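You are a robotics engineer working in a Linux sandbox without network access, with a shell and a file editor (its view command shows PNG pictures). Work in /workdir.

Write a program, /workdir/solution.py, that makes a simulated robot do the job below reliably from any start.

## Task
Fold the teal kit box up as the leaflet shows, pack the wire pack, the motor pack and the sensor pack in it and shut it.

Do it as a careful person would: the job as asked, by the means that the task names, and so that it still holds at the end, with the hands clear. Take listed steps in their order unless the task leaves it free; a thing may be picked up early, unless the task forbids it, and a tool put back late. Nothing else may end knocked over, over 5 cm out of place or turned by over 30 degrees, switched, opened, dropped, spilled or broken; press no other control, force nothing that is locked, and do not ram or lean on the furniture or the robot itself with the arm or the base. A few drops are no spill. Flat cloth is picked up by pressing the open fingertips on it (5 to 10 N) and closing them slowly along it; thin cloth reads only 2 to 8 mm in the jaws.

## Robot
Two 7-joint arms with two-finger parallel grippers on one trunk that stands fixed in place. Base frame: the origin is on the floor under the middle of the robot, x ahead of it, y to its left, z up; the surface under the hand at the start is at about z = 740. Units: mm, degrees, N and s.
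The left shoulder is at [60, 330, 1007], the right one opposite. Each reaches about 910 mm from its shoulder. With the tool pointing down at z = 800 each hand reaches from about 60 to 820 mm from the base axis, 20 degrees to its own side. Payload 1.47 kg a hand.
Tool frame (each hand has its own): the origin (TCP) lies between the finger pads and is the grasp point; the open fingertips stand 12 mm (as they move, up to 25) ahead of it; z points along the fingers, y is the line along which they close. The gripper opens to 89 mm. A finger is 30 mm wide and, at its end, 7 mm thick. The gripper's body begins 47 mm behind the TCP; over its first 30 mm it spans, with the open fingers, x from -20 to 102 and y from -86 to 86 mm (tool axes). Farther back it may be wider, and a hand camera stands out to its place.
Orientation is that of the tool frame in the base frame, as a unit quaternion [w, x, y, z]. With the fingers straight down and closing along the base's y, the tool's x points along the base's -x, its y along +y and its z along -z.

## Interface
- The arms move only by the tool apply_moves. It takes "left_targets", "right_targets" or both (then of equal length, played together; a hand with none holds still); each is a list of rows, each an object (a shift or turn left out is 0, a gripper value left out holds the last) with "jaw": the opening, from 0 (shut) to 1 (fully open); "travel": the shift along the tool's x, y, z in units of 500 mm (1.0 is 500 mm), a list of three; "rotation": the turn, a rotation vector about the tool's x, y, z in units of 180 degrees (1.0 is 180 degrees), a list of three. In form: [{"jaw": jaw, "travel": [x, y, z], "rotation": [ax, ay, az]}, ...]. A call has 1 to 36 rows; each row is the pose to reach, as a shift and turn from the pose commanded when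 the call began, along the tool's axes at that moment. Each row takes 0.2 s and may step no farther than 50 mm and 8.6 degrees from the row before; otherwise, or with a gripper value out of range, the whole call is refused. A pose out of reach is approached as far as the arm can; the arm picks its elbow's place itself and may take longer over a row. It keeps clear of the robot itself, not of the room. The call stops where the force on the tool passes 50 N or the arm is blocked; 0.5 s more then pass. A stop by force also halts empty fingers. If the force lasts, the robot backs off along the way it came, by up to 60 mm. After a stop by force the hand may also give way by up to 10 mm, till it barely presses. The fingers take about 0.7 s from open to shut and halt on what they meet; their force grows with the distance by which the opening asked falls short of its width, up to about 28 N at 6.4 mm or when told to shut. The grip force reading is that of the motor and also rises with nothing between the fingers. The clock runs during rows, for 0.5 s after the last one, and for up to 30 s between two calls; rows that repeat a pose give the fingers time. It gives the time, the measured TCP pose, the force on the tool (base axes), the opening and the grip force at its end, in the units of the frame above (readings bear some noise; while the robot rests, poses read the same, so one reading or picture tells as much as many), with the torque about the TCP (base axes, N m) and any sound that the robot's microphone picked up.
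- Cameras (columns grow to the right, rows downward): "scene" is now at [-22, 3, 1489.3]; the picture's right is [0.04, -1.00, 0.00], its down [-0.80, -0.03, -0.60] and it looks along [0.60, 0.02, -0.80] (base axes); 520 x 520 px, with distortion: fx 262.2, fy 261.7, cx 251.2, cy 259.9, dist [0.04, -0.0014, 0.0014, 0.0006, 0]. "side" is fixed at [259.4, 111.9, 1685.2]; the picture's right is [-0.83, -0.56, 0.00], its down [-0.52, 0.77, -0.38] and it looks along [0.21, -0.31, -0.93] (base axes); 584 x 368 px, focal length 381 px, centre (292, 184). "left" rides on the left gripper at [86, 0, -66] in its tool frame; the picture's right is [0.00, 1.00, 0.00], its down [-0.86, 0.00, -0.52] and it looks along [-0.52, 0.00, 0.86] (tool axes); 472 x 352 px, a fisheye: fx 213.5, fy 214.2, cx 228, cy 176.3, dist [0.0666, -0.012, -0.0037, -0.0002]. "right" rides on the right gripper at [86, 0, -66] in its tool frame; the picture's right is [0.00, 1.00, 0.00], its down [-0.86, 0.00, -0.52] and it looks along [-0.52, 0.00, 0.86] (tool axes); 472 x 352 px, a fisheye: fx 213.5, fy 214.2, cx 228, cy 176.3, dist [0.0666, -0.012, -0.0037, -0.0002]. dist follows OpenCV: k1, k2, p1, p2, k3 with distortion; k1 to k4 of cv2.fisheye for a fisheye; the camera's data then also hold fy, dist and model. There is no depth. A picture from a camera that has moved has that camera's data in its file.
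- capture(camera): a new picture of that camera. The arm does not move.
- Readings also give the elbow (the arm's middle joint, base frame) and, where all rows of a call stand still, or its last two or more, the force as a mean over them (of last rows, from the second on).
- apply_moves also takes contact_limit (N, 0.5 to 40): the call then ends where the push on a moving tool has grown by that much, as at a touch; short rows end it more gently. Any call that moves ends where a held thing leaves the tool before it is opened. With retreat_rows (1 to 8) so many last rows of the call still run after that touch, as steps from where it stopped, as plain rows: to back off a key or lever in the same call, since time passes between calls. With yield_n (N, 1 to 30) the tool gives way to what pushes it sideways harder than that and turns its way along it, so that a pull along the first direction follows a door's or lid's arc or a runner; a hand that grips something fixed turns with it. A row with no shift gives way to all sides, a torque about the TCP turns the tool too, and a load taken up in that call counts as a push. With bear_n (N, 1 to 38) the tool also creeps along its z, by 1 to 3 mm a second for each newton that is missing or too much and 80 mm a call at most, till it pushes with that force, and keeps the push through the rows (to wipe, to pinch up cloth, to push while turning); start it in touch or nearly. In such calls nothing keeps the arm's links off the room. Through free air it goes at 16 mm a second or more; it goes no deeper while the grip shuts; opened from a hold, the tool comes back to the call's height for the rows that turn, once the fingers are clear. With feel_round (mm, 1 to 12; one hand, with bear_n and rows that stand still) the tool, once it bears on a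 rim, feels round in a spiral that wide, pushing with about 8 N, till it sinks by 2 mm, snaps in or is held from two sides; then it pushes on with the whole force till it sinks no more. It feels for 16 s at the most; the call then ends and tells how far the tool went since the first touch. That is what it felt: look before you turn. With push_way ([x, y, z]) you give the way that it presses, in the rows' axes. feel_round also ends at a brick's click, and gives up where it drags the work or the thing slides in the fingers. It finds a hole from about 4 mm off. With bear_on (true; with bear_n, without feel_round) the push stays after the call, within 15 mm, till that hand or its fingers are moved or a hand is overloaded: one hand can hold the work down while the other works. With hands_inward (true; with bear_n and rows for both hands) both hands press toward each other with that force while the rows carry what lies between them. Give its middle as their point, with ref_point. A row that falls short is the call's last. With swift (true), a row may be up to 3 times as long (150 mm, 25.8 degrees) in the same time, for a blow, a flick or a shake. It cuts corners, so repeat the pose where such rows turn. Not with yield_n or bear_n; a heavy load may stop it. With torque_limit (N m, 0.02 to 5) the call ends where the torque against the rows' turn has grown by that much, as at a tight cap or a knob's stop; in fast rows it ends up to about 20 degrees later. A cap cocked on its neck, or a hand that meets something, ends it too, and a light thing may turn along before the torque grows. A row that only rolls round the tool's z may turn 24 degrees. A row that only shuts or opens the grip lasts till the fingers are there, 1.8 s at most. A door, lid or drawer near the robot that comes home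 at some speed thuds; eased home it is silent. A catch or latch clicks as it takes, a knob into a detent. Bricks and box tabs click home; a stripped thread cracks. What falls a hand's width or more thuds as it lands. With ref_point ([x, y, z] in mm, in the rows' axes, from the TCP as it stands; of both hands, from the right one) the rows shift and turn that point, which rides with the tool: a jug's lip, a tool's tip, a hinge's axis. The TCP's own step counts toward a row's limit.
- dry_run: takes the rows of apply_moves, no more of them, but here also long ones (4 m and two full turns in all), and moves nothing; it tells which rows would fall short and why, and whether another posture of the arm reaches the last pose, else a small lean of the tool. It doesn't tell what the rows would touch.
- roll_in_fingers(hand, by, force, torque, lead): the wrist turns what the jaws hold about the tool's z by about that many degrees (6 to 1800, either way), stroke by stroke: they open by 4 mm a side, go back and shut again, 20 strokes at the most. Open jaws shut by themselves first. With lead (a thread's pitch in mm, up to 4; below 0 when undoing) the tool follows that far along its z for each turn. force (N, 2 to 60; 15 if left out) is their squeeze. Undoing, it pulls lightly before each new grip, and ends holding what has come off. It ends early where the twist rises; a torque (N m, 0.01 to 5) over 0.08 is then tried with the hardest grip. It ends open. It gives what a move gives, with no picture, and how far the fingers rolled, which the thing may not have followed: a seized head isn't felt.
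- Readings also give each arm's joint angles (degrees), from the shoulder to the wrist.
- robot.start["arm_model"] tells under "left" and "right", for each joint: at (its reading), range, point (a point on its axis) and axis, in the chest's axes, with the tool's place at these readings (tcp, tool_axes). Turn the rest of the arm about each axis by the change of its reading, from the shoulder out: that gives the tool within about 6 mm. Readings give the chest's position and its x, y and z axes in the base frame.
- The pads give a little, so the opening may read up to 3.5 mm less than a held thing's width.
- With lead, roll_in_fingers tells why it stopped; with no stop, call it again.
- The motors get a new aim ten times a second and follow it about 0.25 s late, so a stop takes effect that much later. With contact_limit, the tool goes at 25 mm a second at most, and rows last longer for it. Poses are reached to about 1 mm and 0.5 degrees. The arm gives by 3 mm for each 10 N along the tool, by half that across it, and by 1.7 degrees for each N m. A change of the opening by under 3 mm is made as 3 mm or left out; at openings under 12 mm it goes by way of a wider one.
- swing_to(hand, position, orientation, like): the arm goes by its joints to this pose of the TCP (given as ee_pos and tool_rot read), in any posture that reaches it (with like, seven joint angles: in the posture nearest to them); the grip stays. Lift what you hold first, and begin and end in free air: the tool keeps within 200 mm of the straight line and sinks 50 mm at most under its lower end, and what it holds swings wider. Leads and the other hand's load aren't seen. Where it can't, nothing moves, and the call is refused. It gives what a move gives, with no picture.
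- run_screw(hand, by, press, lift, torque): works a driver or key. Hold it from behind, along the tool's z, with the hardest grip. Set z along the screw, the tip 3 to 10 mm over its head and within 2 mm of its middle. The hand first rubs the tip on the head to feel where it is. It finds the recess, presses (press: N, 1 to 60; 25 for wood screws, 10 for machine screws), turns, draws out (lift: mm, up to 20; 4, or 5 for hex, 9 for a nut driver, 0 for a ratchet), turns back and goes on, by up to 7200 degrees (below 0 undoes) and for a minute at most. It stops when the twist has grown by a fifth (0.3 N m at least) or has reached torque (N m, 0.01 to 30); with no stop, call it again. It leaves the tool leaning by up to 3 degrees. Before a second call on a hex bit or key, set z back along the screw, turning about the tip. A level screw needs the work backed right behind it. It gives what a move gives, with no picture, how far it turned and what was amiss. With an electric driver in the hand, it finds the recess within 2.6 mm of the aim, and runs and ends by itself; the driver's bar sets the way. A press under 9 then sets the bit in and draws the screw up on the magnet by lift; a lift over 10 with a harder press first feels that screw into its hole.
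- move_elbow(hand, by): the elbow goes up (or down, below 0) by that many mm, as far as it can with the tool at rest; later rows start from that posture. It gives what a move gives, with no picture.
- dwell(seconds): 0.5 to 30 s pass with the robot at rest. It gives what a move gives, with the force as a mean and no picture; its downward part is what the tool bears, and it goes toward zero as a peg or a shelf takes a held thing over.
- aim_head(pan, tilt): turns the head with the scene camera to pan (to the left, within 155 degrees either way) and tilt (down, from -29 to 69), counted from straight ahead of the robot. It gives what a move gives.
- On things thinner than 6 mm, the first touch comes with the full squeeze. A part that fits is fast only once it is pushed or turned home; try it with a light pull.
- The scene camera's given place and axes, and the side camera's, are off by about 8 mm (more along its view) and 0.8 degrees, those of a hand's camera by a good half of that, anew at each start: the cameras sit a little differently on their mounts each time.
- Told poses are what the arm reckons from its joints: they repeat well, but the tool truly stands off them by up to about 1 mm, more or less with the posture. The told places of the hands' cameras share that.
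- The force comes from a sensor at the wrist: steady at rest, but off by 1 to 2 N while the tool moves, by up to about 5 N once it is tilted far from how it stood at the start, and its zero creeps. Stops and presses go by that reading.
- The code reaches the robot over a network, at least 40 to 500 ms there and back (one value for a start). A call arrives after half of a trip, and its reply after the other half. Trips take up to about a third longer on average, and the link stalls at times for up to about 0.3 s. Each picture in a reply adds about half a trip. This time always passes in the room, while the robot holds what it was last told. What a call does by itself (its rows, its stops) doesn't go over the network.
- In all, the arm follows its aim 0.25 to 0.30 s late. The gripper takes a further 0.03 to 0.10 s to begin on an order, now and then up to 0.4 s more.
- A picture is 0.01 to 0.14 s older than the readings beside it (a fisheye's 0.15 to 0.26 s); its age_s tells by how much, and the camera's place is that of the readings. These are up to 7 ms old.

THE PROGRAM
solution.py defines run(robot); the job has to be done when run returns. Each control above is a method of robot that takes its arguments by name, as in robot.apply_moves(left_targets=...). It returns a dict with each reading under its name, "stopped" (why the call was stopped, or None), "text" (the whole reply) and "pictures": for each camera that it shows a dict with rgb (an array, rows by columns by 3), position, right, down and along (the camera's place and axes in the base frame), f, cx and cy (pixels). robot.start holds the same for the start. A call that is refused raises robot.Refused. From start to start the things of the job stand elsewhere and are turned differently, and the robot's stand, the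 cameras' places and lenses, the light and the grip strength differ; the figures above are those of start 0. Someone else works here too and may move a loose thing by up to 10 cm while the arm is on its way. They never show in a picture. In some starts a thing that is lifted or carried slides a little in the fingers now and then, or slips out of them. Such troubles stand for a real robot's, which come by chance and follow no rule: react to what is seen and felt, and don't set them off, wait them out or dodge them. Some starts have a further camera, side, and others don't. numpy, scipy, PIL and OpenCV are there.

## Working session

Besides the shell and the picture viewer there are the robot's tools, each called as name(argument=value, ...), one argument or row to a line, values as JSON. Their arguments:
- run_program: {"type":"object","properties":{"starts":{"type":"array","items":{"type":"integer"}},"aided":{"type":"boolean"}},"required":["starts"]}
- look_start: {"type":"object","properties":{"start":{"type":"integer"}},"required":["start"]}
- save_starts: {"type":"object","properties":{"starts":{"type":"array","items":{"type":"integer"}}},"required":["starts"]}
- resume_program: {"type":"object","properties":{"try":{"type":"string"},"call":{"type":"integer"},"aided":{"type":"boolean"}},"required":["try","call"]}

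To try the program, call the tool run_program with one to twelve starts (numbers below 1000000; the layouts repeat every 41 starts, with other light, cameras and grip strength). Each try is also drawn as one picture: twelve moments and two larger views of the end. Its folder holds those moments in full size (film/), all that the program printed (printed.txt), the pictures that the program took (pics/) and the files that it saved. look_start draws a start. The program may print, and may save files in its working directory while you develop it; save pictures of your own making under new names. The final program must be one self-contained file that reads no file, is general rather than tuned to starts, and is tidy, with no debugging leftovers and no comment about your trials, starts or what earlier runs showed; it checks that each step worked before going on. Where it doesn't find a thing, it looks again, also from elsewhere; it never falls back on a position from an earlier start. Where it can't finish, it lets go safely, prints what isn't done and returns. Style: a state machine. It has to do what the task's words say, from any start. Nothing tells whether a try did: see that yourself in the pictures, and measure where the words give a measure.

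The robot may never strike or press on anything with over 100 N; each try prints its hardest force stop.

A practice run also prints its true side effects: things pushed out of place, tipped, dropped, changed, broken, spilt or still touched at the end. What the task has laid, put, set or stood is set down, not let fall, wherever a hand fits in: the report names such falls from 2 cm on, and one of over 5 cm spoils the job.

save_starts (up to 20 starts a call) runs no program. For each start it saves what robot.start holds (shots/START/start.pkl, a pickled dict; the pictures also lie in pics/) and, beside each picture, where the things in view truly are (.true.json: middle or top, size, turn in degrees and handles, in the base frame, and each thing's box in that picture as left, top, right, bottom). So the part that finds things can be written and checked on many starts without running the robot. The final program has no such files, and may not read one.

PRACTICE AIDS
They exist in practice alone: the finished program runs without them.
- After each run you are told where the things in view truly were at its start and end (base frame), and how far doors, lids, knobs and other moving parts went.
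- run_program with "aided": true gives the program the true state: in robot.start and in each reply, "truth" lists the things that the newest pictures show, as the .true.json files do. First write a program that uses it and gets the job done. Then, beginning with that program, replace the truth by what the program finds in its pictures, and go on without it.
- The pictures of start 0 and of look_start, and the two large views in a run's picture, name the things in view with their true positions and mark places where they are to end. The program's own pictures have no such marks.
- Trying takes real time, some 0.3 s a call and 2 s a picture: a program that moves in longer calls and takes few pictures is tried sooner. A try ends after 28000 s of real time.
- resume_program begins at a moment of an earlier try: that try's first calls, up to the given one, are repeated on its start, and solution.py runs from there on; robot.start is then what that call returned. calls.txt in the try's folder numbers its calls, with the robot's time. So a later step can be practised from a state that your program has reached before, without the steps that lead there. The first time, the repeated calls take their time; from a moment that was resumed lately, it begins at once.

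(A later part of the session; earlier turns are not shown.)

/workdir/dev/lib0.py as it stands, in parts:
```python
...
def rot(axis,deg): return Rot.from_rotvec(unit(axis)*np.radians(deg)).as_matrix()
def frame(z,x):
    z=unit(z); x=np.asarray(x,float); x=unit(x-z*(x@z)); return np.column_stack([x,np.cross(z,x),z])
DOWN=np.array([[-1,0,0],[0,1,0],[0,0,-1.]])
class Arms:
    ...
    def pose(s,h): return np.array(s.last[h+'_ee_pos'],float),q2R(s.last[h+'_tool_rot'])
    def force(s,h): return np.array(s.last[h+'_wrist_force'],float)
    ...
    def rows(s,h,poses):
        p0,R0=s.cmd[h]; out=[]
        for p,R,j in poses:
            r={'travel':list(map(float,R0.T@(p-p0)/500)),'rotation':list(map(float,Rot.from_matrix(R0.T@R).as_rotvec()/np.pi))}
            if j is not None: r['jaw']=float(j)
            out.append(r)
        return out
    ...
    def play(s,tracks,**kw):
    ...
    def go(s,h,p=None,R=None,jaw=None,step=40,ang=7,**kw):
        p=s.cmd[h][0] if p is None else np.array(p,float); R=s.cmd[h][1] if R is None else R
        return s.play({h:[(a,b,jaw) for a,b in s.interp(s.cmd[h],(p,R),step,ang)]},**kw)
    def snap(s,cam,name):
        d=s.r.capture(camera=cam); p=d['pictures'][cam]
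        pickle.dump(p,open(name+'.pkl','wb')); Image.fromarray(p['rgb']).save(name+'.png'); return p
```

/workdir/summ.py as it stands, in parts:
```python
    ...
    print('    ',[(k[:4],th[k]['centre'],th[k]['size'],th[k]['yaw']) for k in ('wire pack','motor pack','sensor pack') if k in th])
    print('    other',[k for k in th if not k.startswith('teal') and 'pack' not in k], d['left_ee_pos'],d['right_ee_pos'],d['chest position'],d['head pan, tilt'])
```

View /workdir/v/a.png

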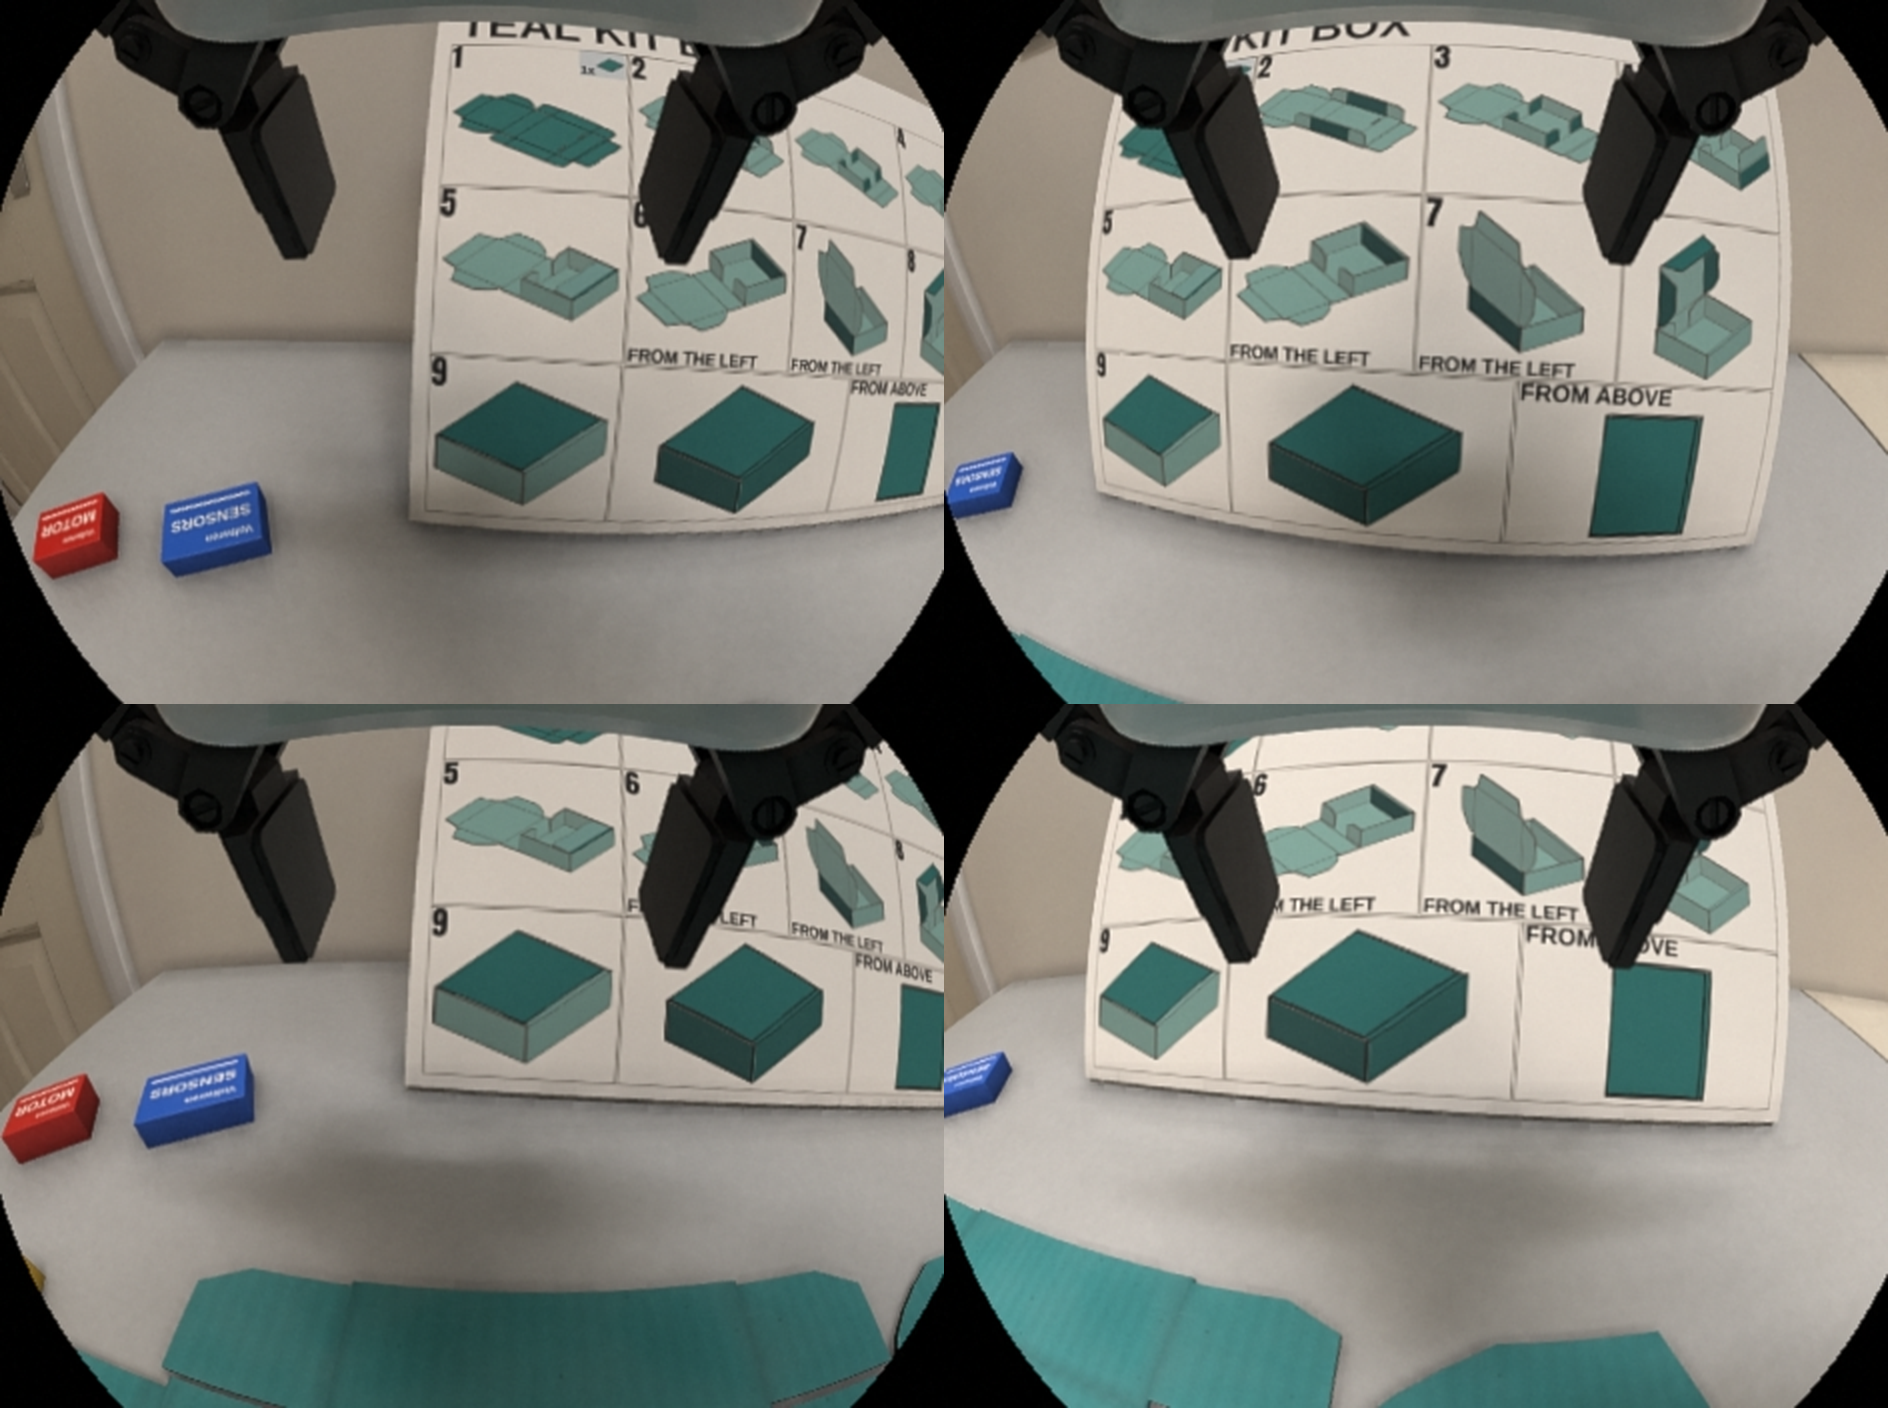

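```bash
cd /workdir/dev; cat > vis.py <<'E'
import numpy as np, cv2, pickle, json
from PIL import Image
def project(c,P):
    P=np.asarray(P,float); d=P-np.asarray(c['position'])
    x,y,z=d@np.asarray(c['right']),d@np.asarray(c['down']),d@np.asarray(c['along'])
    fx=c['f']; fy=c.get('fy',fx); k=c.get('dist'); m=c.get('model')
    if m=='fisheye':
        r=np.hypot(x,y)+1e-9; t=np.arctan2(r,z); t2=t*t
        td=t*(1+t2*(k[0]+t2*(k[1]+t2*(k[2]+t2*k[3])))); u,v=x/r*td,y/r*td
        bad=t>1.4
    else:
        bad=z<1; z=np.where(bad,1,z); u,v=x/z,y/z
        if k is not None:
            r2=u*u+v*v; g=1+r2*(k[0]+r2*(k[1]+r2*k[4]))
            u,v=u*g+2*k[2]*u*v+k[3]*(r2+2*u*u),v*g+k[2]*(r2+2*v*v)+2*k[3]*u*v
    o=np.stack([c['cx']+fx*u,c['cy']+fy*v],-1); o[bad]=-1e4
    return o
def loadpic(path):
    if path.endswith('.pkl'): return pickle.load(open(path,'rb'))
    c=json.load(open(path[:-4]+'.json')); c['rgb']=np.array(Image.open(path).convert('RGB')); return c
def rect(c,org,ex,ey,xr,yr,res=0.5):
    xs=np.arange(xr[0],xr[1],res); ys=np.arange(yr[0],yr[1],res)
    X,Y=np.meshgrid(xs,ys); P=np.asarray(org)+X[...,None]*np.asarray(ex)+Y[...,None]*np.asarray(ey)
    uv=project(c,P).astype(np.float32)
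    return cv2.remap(c['rgb'],uv[...,0],uv[...,1],cv2.INTER_CUBIC)
def grid(im,xr,yr,res,step=10):
    im=im.copy(); ov=im.copy()
    for x in range(int(np.ceil(xr[0]/step))*step,int(xr[1]),step):
        px=int(round((x-xr[0])/res)); cv2.line(ov,(px,0),(px,im.shape[0]),(255,255,0) if x%50==0 else (255,255,255),1)
        if x%20==0: cv2.putText(im,str(x),(px-10,12),0,0.4,(255,0,0),1); cv2.putText(ov,str(x),(px-10,12),0,0.4,(255,0,0),1)
    for y in range(int(np.ceil(yr[0]/step))*step,int(yr[1]),step):
        py=int(round((y-yr[0])/res)); cv2.line(ov,(0,py),(im.shape[1],py),(255,255,0) if y%50==0 else (255,255,255),1)
        if y%20==0: cv2.putText(im,str(y),(0,py+4),0,0.4,(255,0,0),1); cv2.putText(ov,str(y),(0,py+4),0,0.4,(255,0,0),1)
    return cv2.addWeighted(im,0.7,ov,0.3,0)
E
python3 -c "
from vis import *
a=np.radians(-1.7)
ey=np.array([np.cos(a),np.sin(a),0]); ex=np.array([-np.sin(a),np.cos(a),0])
for i,xr in [(1,(-20,200)),(2,(-150,70)),(3,(-310,-90))]:
    c=loadpic(f'../runs/004_start0/top{i}.pkl'); yr=(-150,150)
    im=rect(c,[406,-171,743],ex,ey,xr,yr,0.25)
    Image.fromarray(grid(im,xr,yr,0.25)).save(f'../v/t{i}.png')
W=Image.new('RGB',(1760,1200))
W.paste(Image.open('../v/t3.png'),(0,0));W.paste(Image.open('../v/t1.png'),(880,0)); W.save('../v/a.png')
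"

```

```text
(no output)
```

View /workdir/v/a.png

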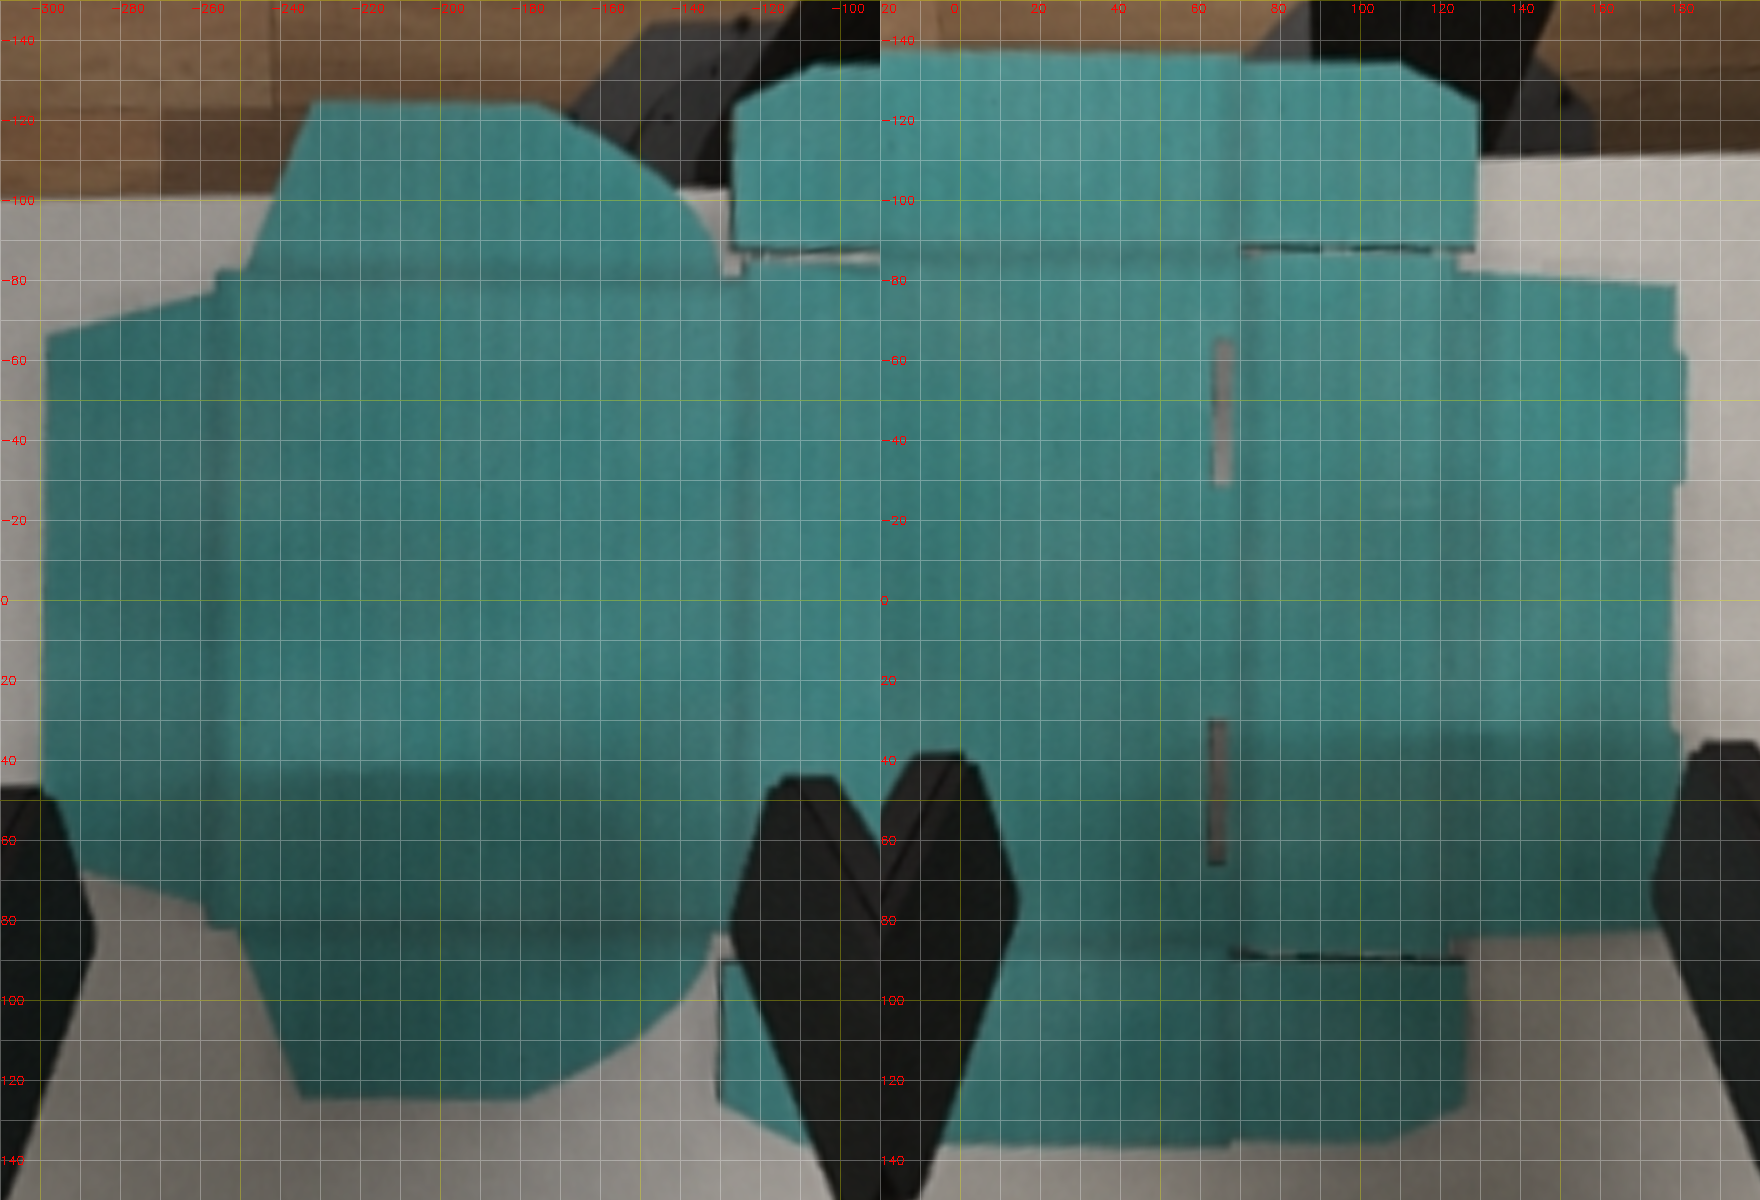

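View /workdir/v/t2.png

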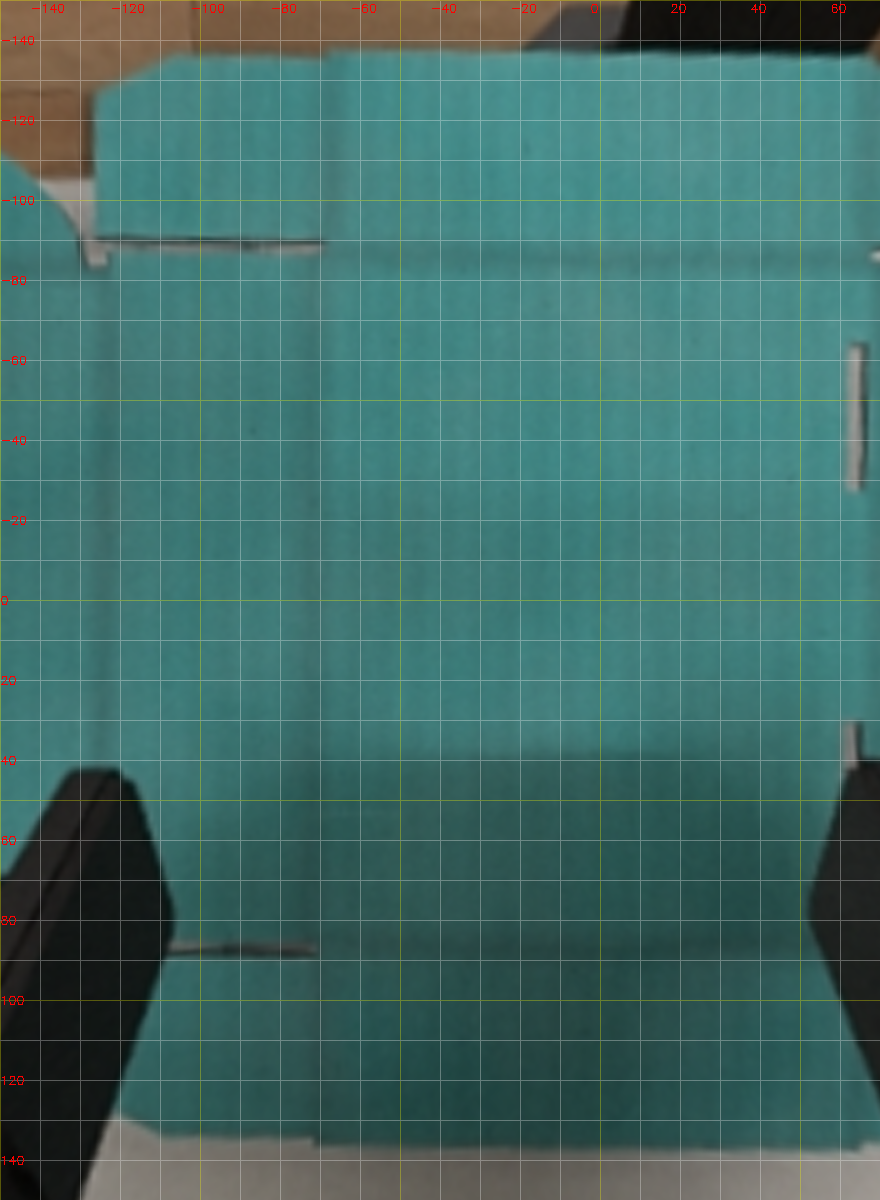

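```bash
cd /workdir/dev && cat > e2.py <<'E'
def run(robot):
    A=Arms(robot)
    print(json.dumps(robot.start['truth'])[:300])
    # right camera looks horizontally (+y) at the left gripper
    Rl=frame([0,0,-1],[0,1,0])
    A.go('left',[400,150,1000],DOWN)
    A.go('left',[400,150,950],frame([0,0,-1],[-1,0,0]))
    z=np.array([0,np.cos(np.radians(31)),np.sin(np.radians(31))])
    Rr=frame([0,np.cos(np.radians(20)),-np.sin(np.radians(20))],[0,0,1])
    A.go('right',[400,-200,1000],DOWN)
    print(robot.dry_run(right_targets=A.rows('right',[(np.array([400,-50,980.]),Rr,None)]))['text'])
    r=A.go('right',[400,-20,1010],Rr); print(r['text'])
    A.snap('right','g_side_open')
    A.go('left',jaw=0); A.snap('right','g_side_shut')
    r=A.go('left',R=frame([0,0,-1],[0,1,0])); print(r['text'])
    A.snap('right','g_front_shut')
    for j in(0.25,0.5,1):
        r=A.go('left',jaw=j); print(r['left_opening']); A.snap('right','g_front_%d'%(j*100))
    print(json.dumps(r['truth'])[:300])
    A.snap('scene','sc')
E
cat lib0.py e2.py > ../solution.py
```

```text
(no output)
```

run_program(
  starts=[0],
  aided=true,
)

```text
start 0: the program ran to its end; ended at 18 s after 17 calls; force stops 0; side effects: none; picture: runs/005_start0/film.png
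truly, at the start (base frame, mm): teal kit box middle [406.0, -171.0, 741.0], turned 178.0 degrees; wire pack middle [482.0, 66.0, 749.0], turned -66.0 degrees; teal kit box inside top [406.0, -173.0, 743.0], turned 178.0 degrees; motor pack middle [600.0, 105.0, 751.0], turned 123.0 degrees; sensor pack middle [630.0, 4.0, 749.0], turned 116.0 degrees; teal kit box inner wall middle [410.0, -17.0, 741.0], turned to -0.0 degrees (shut 90.0, open 0.0); teal kit box wall top middle [409.0, -45.0, 741.0], turned to -0.0 degrees (shut 90.0, open 0.0); teal kit box front wall middle [409.0, -74.0, 741.0], turned to -0.0 degrees (shut 90.0, open 0.0); teal kit box left front ear middle [521.0, -77.0, 741.0], turned to -0.0 degrees (shut 90.0, open 0.0); teal kit box back wall middle [403.0, -269.0, 741.0], turned to -0.0 degrees (shut 90.0, open 0.0); teal kit box right back ear middle [291.0, -265.0, 741.0], turned to 0.0 degrees (shut 90.0, open 0.0); teal kit box lid middle [400.0, -361.0, 741.0], turned to -0.0 degrees (shut 90.0, open 0.0); teal kit box right front ear middle [297.0, -71.0, 741.0], turned to -0.0 degrees (shut 90.0, open 0.0); teal kit box right side middle [294.0, -168.0, 741.0], turned to -0.0 degrees (shut 90.0, open 0.0); teal kit box left back ear middle [515.0, -271.0, 741.0], turned to 0.0 degrees (shut 90.0, open 0.0); teal kit box left side middle [518.0, -175.0, 741.0], turned to -0.0 degrees (shut 90.0, open 0.0)
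truly, at the end (base frame, mm): teal kit box middle [406.0, -171.0, 741.0], turned 178.0 degrees; wire pack middle [482.0, 66.0, 749.0], turned -66.0 degrees; teal kit box inside top [406.0, -173.0, 743.0], turned 178.0 degrees; motor pack middle [600.0, 105.0, 751.0], turned 123.0 degrees; sensor pack middle [630.0, 4.0, 749.0], turned 116.0 degrees; teal kit box inner wall middle [410.0, -17.0, 741.0], turned to -0.0 degrees (shut 90.0, open 0.0); teal kit box wall top middle [409.0, -45.0, 741.0], turned to -0.0 degrees (shut 90.0, open 0.0); teal kit box front wall middle [409.0, -74.0, 741.0], turned to -0.0 degrees (shut 90.0, open 0.0); teal kit box right front ear middle [297.0, -71.0, 741.0], turned to -0.0 degrees (shut 90.0, open 0.0); teal kit box left front ear middle [521.0, -77.0, 741.0], turned to -0.0 degrees (shut 90.0, open 0.0); teal kit box right side middle [294.0, -168.0, 741.0], turned to -0.0 degrees (shut 90.0, open 0.0); teal kit box left side middle [518.0, -175.0, 741.0], turned to -0.0 degrees (shut 90.0, open 0.0); teal kit box back wall middle [403.0, -269.0, 741.0], turned to -0.0 degrees (shut 90.0, open 0.0); teal kit box right back ear middle [291.0, -265.0, 741.0], turned to 0.0 degrees (shut 90.0, open 0.0); teal kit box left back ear middle [515.0, -271.0, 741.0], turned to 0.0 degrees (shut 90.0, open 0.0); teal kit box lid middle [400.0, -361.0, 741.0], turned to -0.0 degrees (shut 90.0, open 0.0)
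truly, parts that move: teal kit box inner wall turns from 90 (shut) to 0 (open) degrees: -0 at the start, -0 to -0 on the way, -0 at the end; teal kit box wall top turns from 90 (shut) to 0 (open) degrees: -0 at the start, -0 to -0 on the way, -0 at the end; teal kit box front wall turns from 90 (shut) to 0 (open) degrees: -0 at the start, -0 to -0 on the way, -0 at the end; teal kit box left front ear turns from 90 (shut) to 0 (open) degrees: -0 at the start, -0 to -0 on the way, -0 at the end; teal kit box back wall turns from 90 (shut) to 0 (open) degrees: -0 at the start, -0 to -0 on the way, -0 at the end; teal kit box right back ear turns from 90 (shut) to 0 (open) degrees: 0 at the start, 0 to 0 on the way, 0 at the end; teal kit box lid turns from 90 (shut) to 0 (open) degrees: -0 at the start, -0 to -0 on the way, -0 at the end; teal kit box right front ear turns from 90 (shut) to 0 (open) degrees: -0 at the start, -0 to -0 on the way, -0 at the end
[{"name": "teal kit box", "centre": [406.0, -171.0, 741.0], "size": [173.0, 143.0, 3.0], "yaw": 178.0, "tilt": 0, "foot_top_z": [740.0, 743.0]}, {"name": "wire pack", "centre": [482.0, 66.0, 749.0], "size": [84.0, 36.0, 18.0], "yaw": -66.0, "tilt": 0, "foot_top_z": [740.0, 758.0]}, {"name": "teal ki
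every row is in reach
time: 7.2
left_ee_pos: [399.8, 149.7, 949.8]
left_tool_rot: [0.0, 0.0, 1.0, 0.0]
left_wrist_force: [0.3, 0.3, 0.3]
left_torque: [-0.06, 0.05, 0.0]
left_opening: 88.8
left_gripper_force: 0.0
left_joint angles: [31.3, -15.2, -3.1, 135.6, -1.0, 59.5, -151.2]
left_elbow: [38.9, 346.0, 1302.9]
right_ee_pos: [400.0, -19.9, 1009.2]
right_tool_rot: [-0.405, 0.579, 0.58, 0.406]
right_wrist_force: [0.2, -0.2, 1.1]
right_torque: [-0.22, 0.02, 0.01]
right_opening: 88.8
right_gripper_force: 0.0
right_joint angles: [98.6, -45.9, -68.0, 147.8, 52.4, 23.8, -110.6]
right_elbow: [137.9, -517.0, 1224.8]
right joints allow a turn about the tool's z of: [300.0, -150.0]
chest position: [0.1, 0.2, 1006.9]
chest axes: [[1.0, 0.0, 0.0], [0.0, 1.0, 0.0], [0.0, 0.0, 1.0]]
head pan, tilt: [2.2, 53.4]
time: 13.1
left_ee_pos: [399.5, 150.3, 951.1]
left_tool_rot: [0.001, 0.684, 0.729, 0.002]
left_wrist_force: [0.2, 0.2, 0.1]
left_torque: [-0.03, 0.03, 0.0]
left_opening: 0.0
left_gripper_force: 23.0
left_joint angles: [153.8, -115.5, -40.7, 126.5, -84.4, 143.9, -175.2]
left_elbow: [328.0, 423.9, 917.0]
left hand out of reach, approached as far as the arm can: row 13 (row 13: joint 2, 7 at its end (1 is at the shoulder); short by 1.0 mm and 4.0 degrees)
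right_ee_pos: [400.1, -20.1, 1009.7]
right_tool_rot: [-0.405, 0.579, 0.58, 0.406]
right_wrist_force: [0.4, -0.1, 1.2]
right_torque: [-0.23, 0.02, 0.05]
right_opening: 88.8
right_gripper_force: 0.0
right_joint angles: [98.5, -45.9, -68.0, 147.7, 52.3, 23.8, -110.5]
right_elbow: [136.9, -516.8, 1225.1]
left joints allow a turn about the tool's z of: [0.0, -360.0]
chest position: [0.1, 0.2, 1006.9]
chest axes: [[1.0, 0.0, 0.0], [0.0, 1.0, 0.0], [0.0, 0.0, 1.0]]
head pan, tilt: [2.2, 53.4]
22.1
44.9
88.8
[{"name": "teal kit box", "centre": [406.0, -171.0, 741.0], "size": [173.0, 143.0, 3.0], "yaw": 178.0, "tilt": 0, "foot_top_z": [740.0, 743.0]}, {"name": "wire pack", "centre": [482.0, 66.0, 749.0], "size": [84.0, 36.0, 18.0], "yaw": -66.0, "tilt": 0, "foot_top_z": [740.0, 758.0]}, {"name": "teal ki
```

```bash
cd /workdir/dev; python3 -c "
from vis import *
W=Image.new('RGB',(1920,1280))
d='../runs/005_start0/'
for k,n in enumerate(['g_side_open','g_side_shut','g_front_shut','g_front_25','g_front_50','g_front_100']):
    c=loadpic(d+n+'.pkl'); xr=(-128,128); yr=(-216,40)
    im=rect(c,[399.7,150,950.5],[1,0,0],[0,0,-1],xr,yr,0.4)
    W.paste(Image.fromarray(grid(im,xr,yr,0.4)),((k%3)*640,(k//3)*640))
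W.save('../v/a.png')
"

```

```text
(no output)
```

View /workdir/v/a.png

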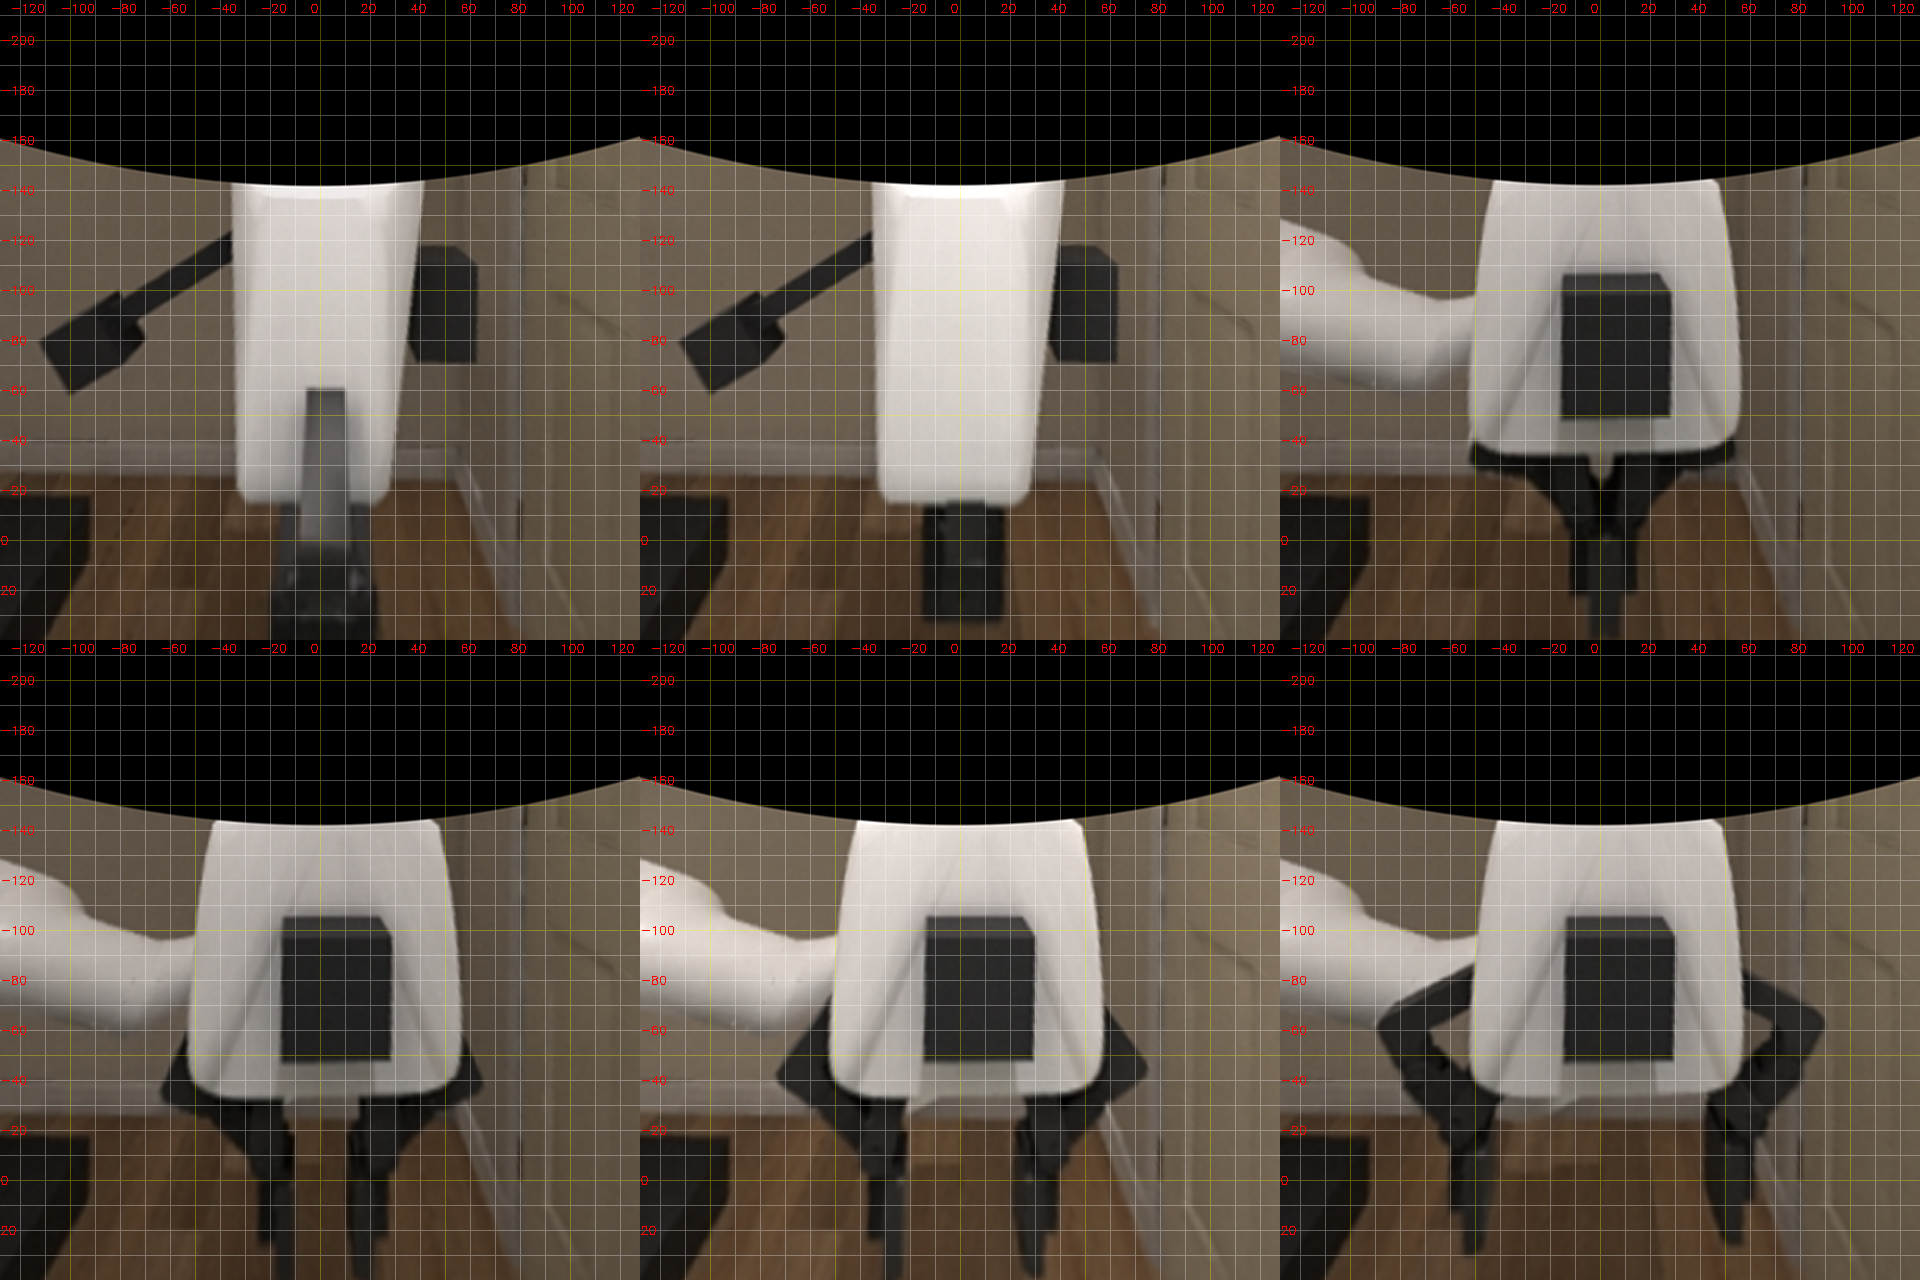

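```bash
cd /workdir/dev && cat >> lib0.py <<'E'

def angles(rep):
    o=[]
    for t in rep.get('truth',[]):
        if 'now' in t: o.append(''.join(w[0] for w in t['name'].split()[3:]).upper().replace('IW','IW')+'=%d'%t['now'])
        elif t['name']=='teal kit box': o.insert(0,'box%s y%s t%s'%([int(v) for v in t['centre']],t['yaw'],t['tilt']))
    return ' '.join(o)
class Box:
    def __init__(s,x,y,yaw): s.o=np.array([x,y,740.]); s.R=rot([0,0,1],yaw)
    def p(s,x,y,z): return s.o+s.R@np.array([x,y,z],float)
    def inv(s,p): return s.R.T@(np.array(p)-s.o)
    def ori(s,z,x): return s.R@frame(z,x)
def rep(A,B,tag=''):
    r=A.last
    print(tag,'|',' '.join('%s p%s F%s o%.0f'%(h[0].upper(),np.round(B.inv(r[h+'_ee_pos']),1).tolist(),np.round(B.R.T@A.force(h),1).tolist(),r[h+'_opening']) for h in('left','right')),'|',angles(r), [l for l in r['text'].split('\n') if ('sound' in l or 'hear' in l or 'reach' in l)])
E
cat > e3.py <<'E'
def run(robot):
    A=Arms(robot); B=Box(406,-171,-1.7)
    Rl=B.ori([0,-0.3,-1],[1,0,0]); Rr=B.ori([0,0,-1],[-1,0,0])
    A.go('left',B.p(0,200,200),B.ori([0,0,-1],[0,-1,0]),jaw=0)
    A.go('left',B.p(0,200,200),B.ori([0,0,-1],[1,0,0]))
    A.go('right',B.p(-160,-20,150),Rr,jaw=0)
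    Rl=B.ori([0,0,-1],[1,0,0])
    A.go('left',B.p(30,30,100),Rl); A.go('left',B.p(30,30,35),Rl)
    r=A.go('left',B.p(30,30,20),step=3,contact_limit=3); print(r['text']); rep(A,B,'touch')
    r=A.play({'left':[(*A.cmd['left'],None)]*6},bear_n=15); print(r['text'][-400:]); rep(A,B,'bear')
    r=A.play({'left':[(*A.cmd['left'],None)]*3}); rep(A,B,'still')
    A.go('right',B.p(-100,-30,40))
    r=A.go('right',B.p(-100,-30,20),step=3,contact_limit=2); rep(A,B,'touchR')
    z=B.inv(A.pose('right')[0])[2]
    A.go('right',B.p(-160,-30,z+4)); A.go('right',B.p(-160,-30,z-2)); rep(A,B,'down')
    r=A.go('right',B.p(-140,-30,z-2),step=2,contact_limit=3); rep(A,B,'edge')
    p0=B.inv(A.pose('right')[0])
    for th in [5,10,20,30,45,60,75]:
        t=np.radians(th)
        A.go('right',B.p(p0[0]+50.5*(1-np.cos(t))+0.3,-30,p0[2]+50.5*np.sin(t)*(1-0.002*th)),step=3); rep(A,B,'th%d'%th)
    A.snap('side','a')
    for th in [90,105,120]:
        t=np.radians(th); pp=B.p(-86.5-1.5-15-40*np.cos(t),-30,1.5+25+40*np.sin(t))
        A.go('right',pp,step=3); rep(A,B,'th%d'%th)
        A.go('right',B.p(-150,-30,50),step=5); rep(A,B,'  rel')
    robot.dwell(seconds=20); A.snap('side','b'); A.last=robot.dwell(seconds=0.5); rep(A,B,'later')
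E
cat lib0.py e3.py > ../solution.py
```

```text
(no output)
```

run_program(
  starts=[0],
  aided=true,
)

```text
start 0: the program ran to its end; ended at 77 s after 31 calls; force stops 0; side effects: starter box is still touched; picture: runs/006_start0/film.png
truly, at the start (base frame, mm): teal kit box middle [406.0, -171.0, 741.0], turned 178.0 degrees; wire pack middle [482.0, 66.0, 749.0], turned -66.0 degrees; teal kit box inside top [406.0, -173.0, 743.0], turned 178.0 degrees; motor pack middle [600.0, 105.0, 751.0], turned 123.0 degrees; sensor pack middle [630.0, 4.0, 749.0], turned 116.0 degrees; teal kit box inner wall middle [410.0, -17.0, 741.0], turned to -0.0 degrees (shut 90.0, open 0.0); teal kit box wall top middle [409.0, -45.0, 741.0], turned to -0.0 degrees (shut 90.0, open 0.0); teal kit box front wall middle [409.0, -74.0, 741.0], turned to -0.0 degrees (shut 90.0, open 0.0); teal kit box left front ear middle [521.0, -77.0, 741.0], turned to -0.0 degrees (shut 90.0, open 0.0); teal kit box back wall middle [403.0, -269.0, 741.0], turned to -0.0 degrees (shut 90.0, open 0.0); teal kit box right back ear middle [291.0, -265.0, 741.0], turned to 0.0 degrees (shut 90.0, open 0.0); teal kit box lid middle [400.0, -361.0, 741.0], turned to -0.0 degrees (shut 90.0, open 0.0); teal kit box right front ear middle [297.0, -71.0, 741.0], turned to -0.0 degrees (shut 90.0, open 0.0); teal kit box right side middle [294.0, -168.0, 741.0], turned to -0.0 degrees (shut 90.0, open 0.0); teal kit box left back ear middle [515.0, -271.0, 741.0], turned to 0.0 degrees (shut 90.0, open 0.0); teal kit box left side middle [518.0, -175.0, 741.0], turned to -0.0 degrees (shut 90.0, open 0.0)
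truly, at the end (base frame, mm): teal kit box middle [419.0, -173.0, 741.0], turned 179.0 degrees; wire pack middle [482.0, 66.0, 749.0], turned -66.0 degrees; teal kit box inside top [419.0, -175.0, 743.0], turned 179.0 degrees; motor pack middle [600.0, 105.0, 751.0], turned 123.0 degrees; sensor pack middle [630.0, 4.0, 749.0], turned 116.0 degrees; teal kit box front wall middle [422.0, -76.0, 742.0], turned to 0.0 degrees (shut 90.0, open 0.0); teal kit box right side middle [307.0, -170.0, 742.0], turned to 0.5 degrees (shut 90.0, open 0.0); teal kit box right back ear middle [305.0, -267.0, 742.0], turned to 0.1 degrees (shut 90.0, open 0.0); teal kit box left side middle [532.0, -175.0, 742.0], turned to 0.0 degrees (shut 90.0, open 0.0); teal kit box wall top middle [422.0, -47.0, 742.0], turned to -0.0 degrees (shut 90.0, open 0.0); teal kit box left front ear middle [534.0, -78.0, 742.0], turned to 0.0 degrees (shut 90.0, open 0.0); teal kit box inner wall middle [423.0, -18.0, 742.0], turned to -0.0 degrees (shut 90.0, open 0.0); teal kit box back wall middle [417.0, -270.0, 741.0], turned to 0.0 degrees (shut 90.0, open 0.0); teal kit box right front ear middle [310.0, -73.0, 742.0], turned to 0.0 degrees (shut 90.0, open 0.0); teal kit box left back ear middle [529.0, -272.0, 742.0], turned to 0.0 degrees (shut 90.0, open 0.0); teal kit box right lid wing middle [314.0, -363.0, 742.0], turned to 0.0 degrees (shut 90.0, open 0.0)
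truly, parts that move: teal kit box inner wall turns from 90 (shut) to 0 (open) degrees: -0 at the start, -0 to -0 on the way, -0 at the end; teal kit box wall top turns from 90 (shut) to 0 (open) degrees: -0 at the start, -0 to -0 on the way, -0 at the end; teal kit box front wall turns from 90 (shut) to 0 (open) degrees: -0 at the start, -0 to -0 on the way, 0 at the end; teal kit box left front ear turns from 90 (shut) to 0 (open) degrees: -0 at the start, -0 to -0 on the way, 0 at the end; teal kit box back wall turns from 90 (shut) to 0 (open) degrees: -0 at the start, -0 to -0 on the way, 0 at the end; teal kit box right back ear turns from 90 (shut) to 0 (open) degrees: 0 at the start, 0 to 0.1 on the way, 0.1 at the end; teal kit box lid turns from 90 (shut) to 0 (open) degrees: -0 at the start, -0 to -0 on the way, -0 at the end; teal kit box right front ear turns from 90 (shut) to 0 (open) degrees: -0 at the start, -0 to -0 on the way, 0 at the end
0 BW=0 RFE=0 LBE=0 RLW=0 []
th10 | L p[32.1, 28.5, 27.2] F[0.6, 0.0, 0.7] o0 R p[-137.4, -30.1, 33.8] F[0.0, 0.0, -0.1] o0 | box[419, -173, 741] y179.0 t0 RS=0 FW=0 RBE=0 LS=0 WT=0 LFE=0 IW=0 BW=0 RFE=0 LBE=0 RLW=0 []
th20 | L p[32.1, 28.5, 27.2] F[0.3, -0.2, 0.8] o0 R p[-135.1, -29.9, 41.7] F[0.2, -0.3, 0.0] o0 | box[419, -173, 741] y179.0 t0 RS=0 FW=0 RBE=0 LS=0 WT=0 LFE=0 IW=0 BW=0 RFE=0 LBE=0 RLW=0 []
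th30 | L p[32.1, 28.5, 27.2] F[0.2, 0.0, 0.6] o0 R p[-131.5, -29.8, 48.1] F[0.1, -0.2, -0.1] o0 | box[419, -173, 741] y179.0 t0 RS=0 FW=0 RBE=0 LS=0 WT=0 LFE=0 IW=0 BW=0 RFE=0 LBE=0 RLW=0 []
th45 | L p[32.1, 28.5, 27.2] F[0.3, -0.2, 0.5] o0 R p[-123.7, -29.6, 57.0] F[0.0, -0.2, 0.0] o0 | box[419, -173, 741] y179.0 t0 RS=0 FW=0 RBE=0 LS=0 WT=0 LFE=0 IW=0 BW=0 RFE=0 LBE=0 RLW=0 []
th60 | L p[32.1, 28.5, 27.2] F[0.4, 0.2, 0.7] o0 R p[-113.1, -30.5, 62.8] F[0.0, 0.0, 0.2] o0 | box[419, -173, 741] y179.0 t0 RS=0 FW=0 RBE=0 LS=0 WT=0 LFE=0 IW=0 BW=0 RFE=0 LBE=0 RLW=0 []
th75 | L p[32.1, 28.5, 27.2] F[0.3, 0.2, 0.6] o0 R p[-100.9, -29.6, 66.4] F[-0.1, -0.0, 0.0] o0 | box[419, -173, 741] y179.0 t0 RS=0 FW=0 RBE=0 LS=0 WT=0 LFE=0 IW=0 BW=0 RFE=0 LBE=0 RLW=0 []
th90 | L p[32.1, 28.5, 27.2] F[0.2, 0.1, 0.6] o0 R p[-102.1, -29.6, 66.4] F[0.0, 0.0, 0.1] o0 | box[419, -173, 741] y179.0 t0 RS=0 FW=0 RBE=0 LS=0 WT=0 LFE=0 IW=0 BW=0 RFE=0 LBE=0 RLW=0 []
  rel | L p[32.1, 28.5, 27.2] F[0.4, 0.0, 0.5] o0 R p[-149.1, -30.2, 49.7] F[0.1, 0.1, 0.2] o0 | box[419, -173, 741] y179.0 t0 FW=0 RS=0 RBE=0 LS=0 WT=0 LFE=0 IW=0 BW=0 RFE=0 LBE=0 RLW=0 []
th105 | L p[32.1, 28.6, 27.2] F[0.3, 0.1, 0.5] o0 R p[-92.5, -29.6, 64.8] F[0.2, 0.1, 0.2] o0 | box[419, -173, 741] y179.0 t0 RS=0 FW=0 RBE=0 LS=0 WT=0 LFE=0 IW=0 BW=0 RFE=0 LBE=0 RLW=0 []
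  rel | L p[32.1, 28.6, 27.2] F[0.3, 0.4, 0.6] o0 R p[-149.3, -30.4, 50.0] F[0.1, 0.0, 0.2] o0 | box[419, -173, 741] y179.0 t0 FW=0 RS=0 RBE=0 LS=0 WT=0 LFE=0 IW=0 BW=0 RFE=0 LBE=0 RLW=0 []
th120 | L p[32.1, 28.6, 27.2] F[0.4, 0.0, 0.0] o0 R p[-82.2, -30.3, 60.7] F[0.3, 0.2, 0.0] o0 | box[419, -173, 741] y179.0 t0 RS=0 FW=0 RBE=0 LS=0 WT=0 LFE=0 IW=0 BW=0 RFE=0 LBE=0 RLW=0 []
  rel | L p[32.1, 28.6, 27.2] F[0.5, 0.2, 0.3] o0 R p[-149.3, -30.0, 49.7] F[0.1, -0.1, 0.0] o0 | box[419, -173, 741] y179.0 t0 FW=0 RS=0 RBE=0 LS=0 WT=0 LFE=0 IW=0 BW=0 RFE=0 LBE=0 RLW=0 []
later | L p[32.1, 28.5, 27.2] F[0.2, 0.1, 0.7] o0 R p[-149.4, -30.1, 49.8] F[0.3, -0.1, 0.1] o0 | box[419, -173, 741] y179.0 t0 FW=0 RS=0 RBE=0 LS=0 WT=0 LFE=0 IW=0 BW=0 RFE=0 LBE=0 RLW=0 []
```

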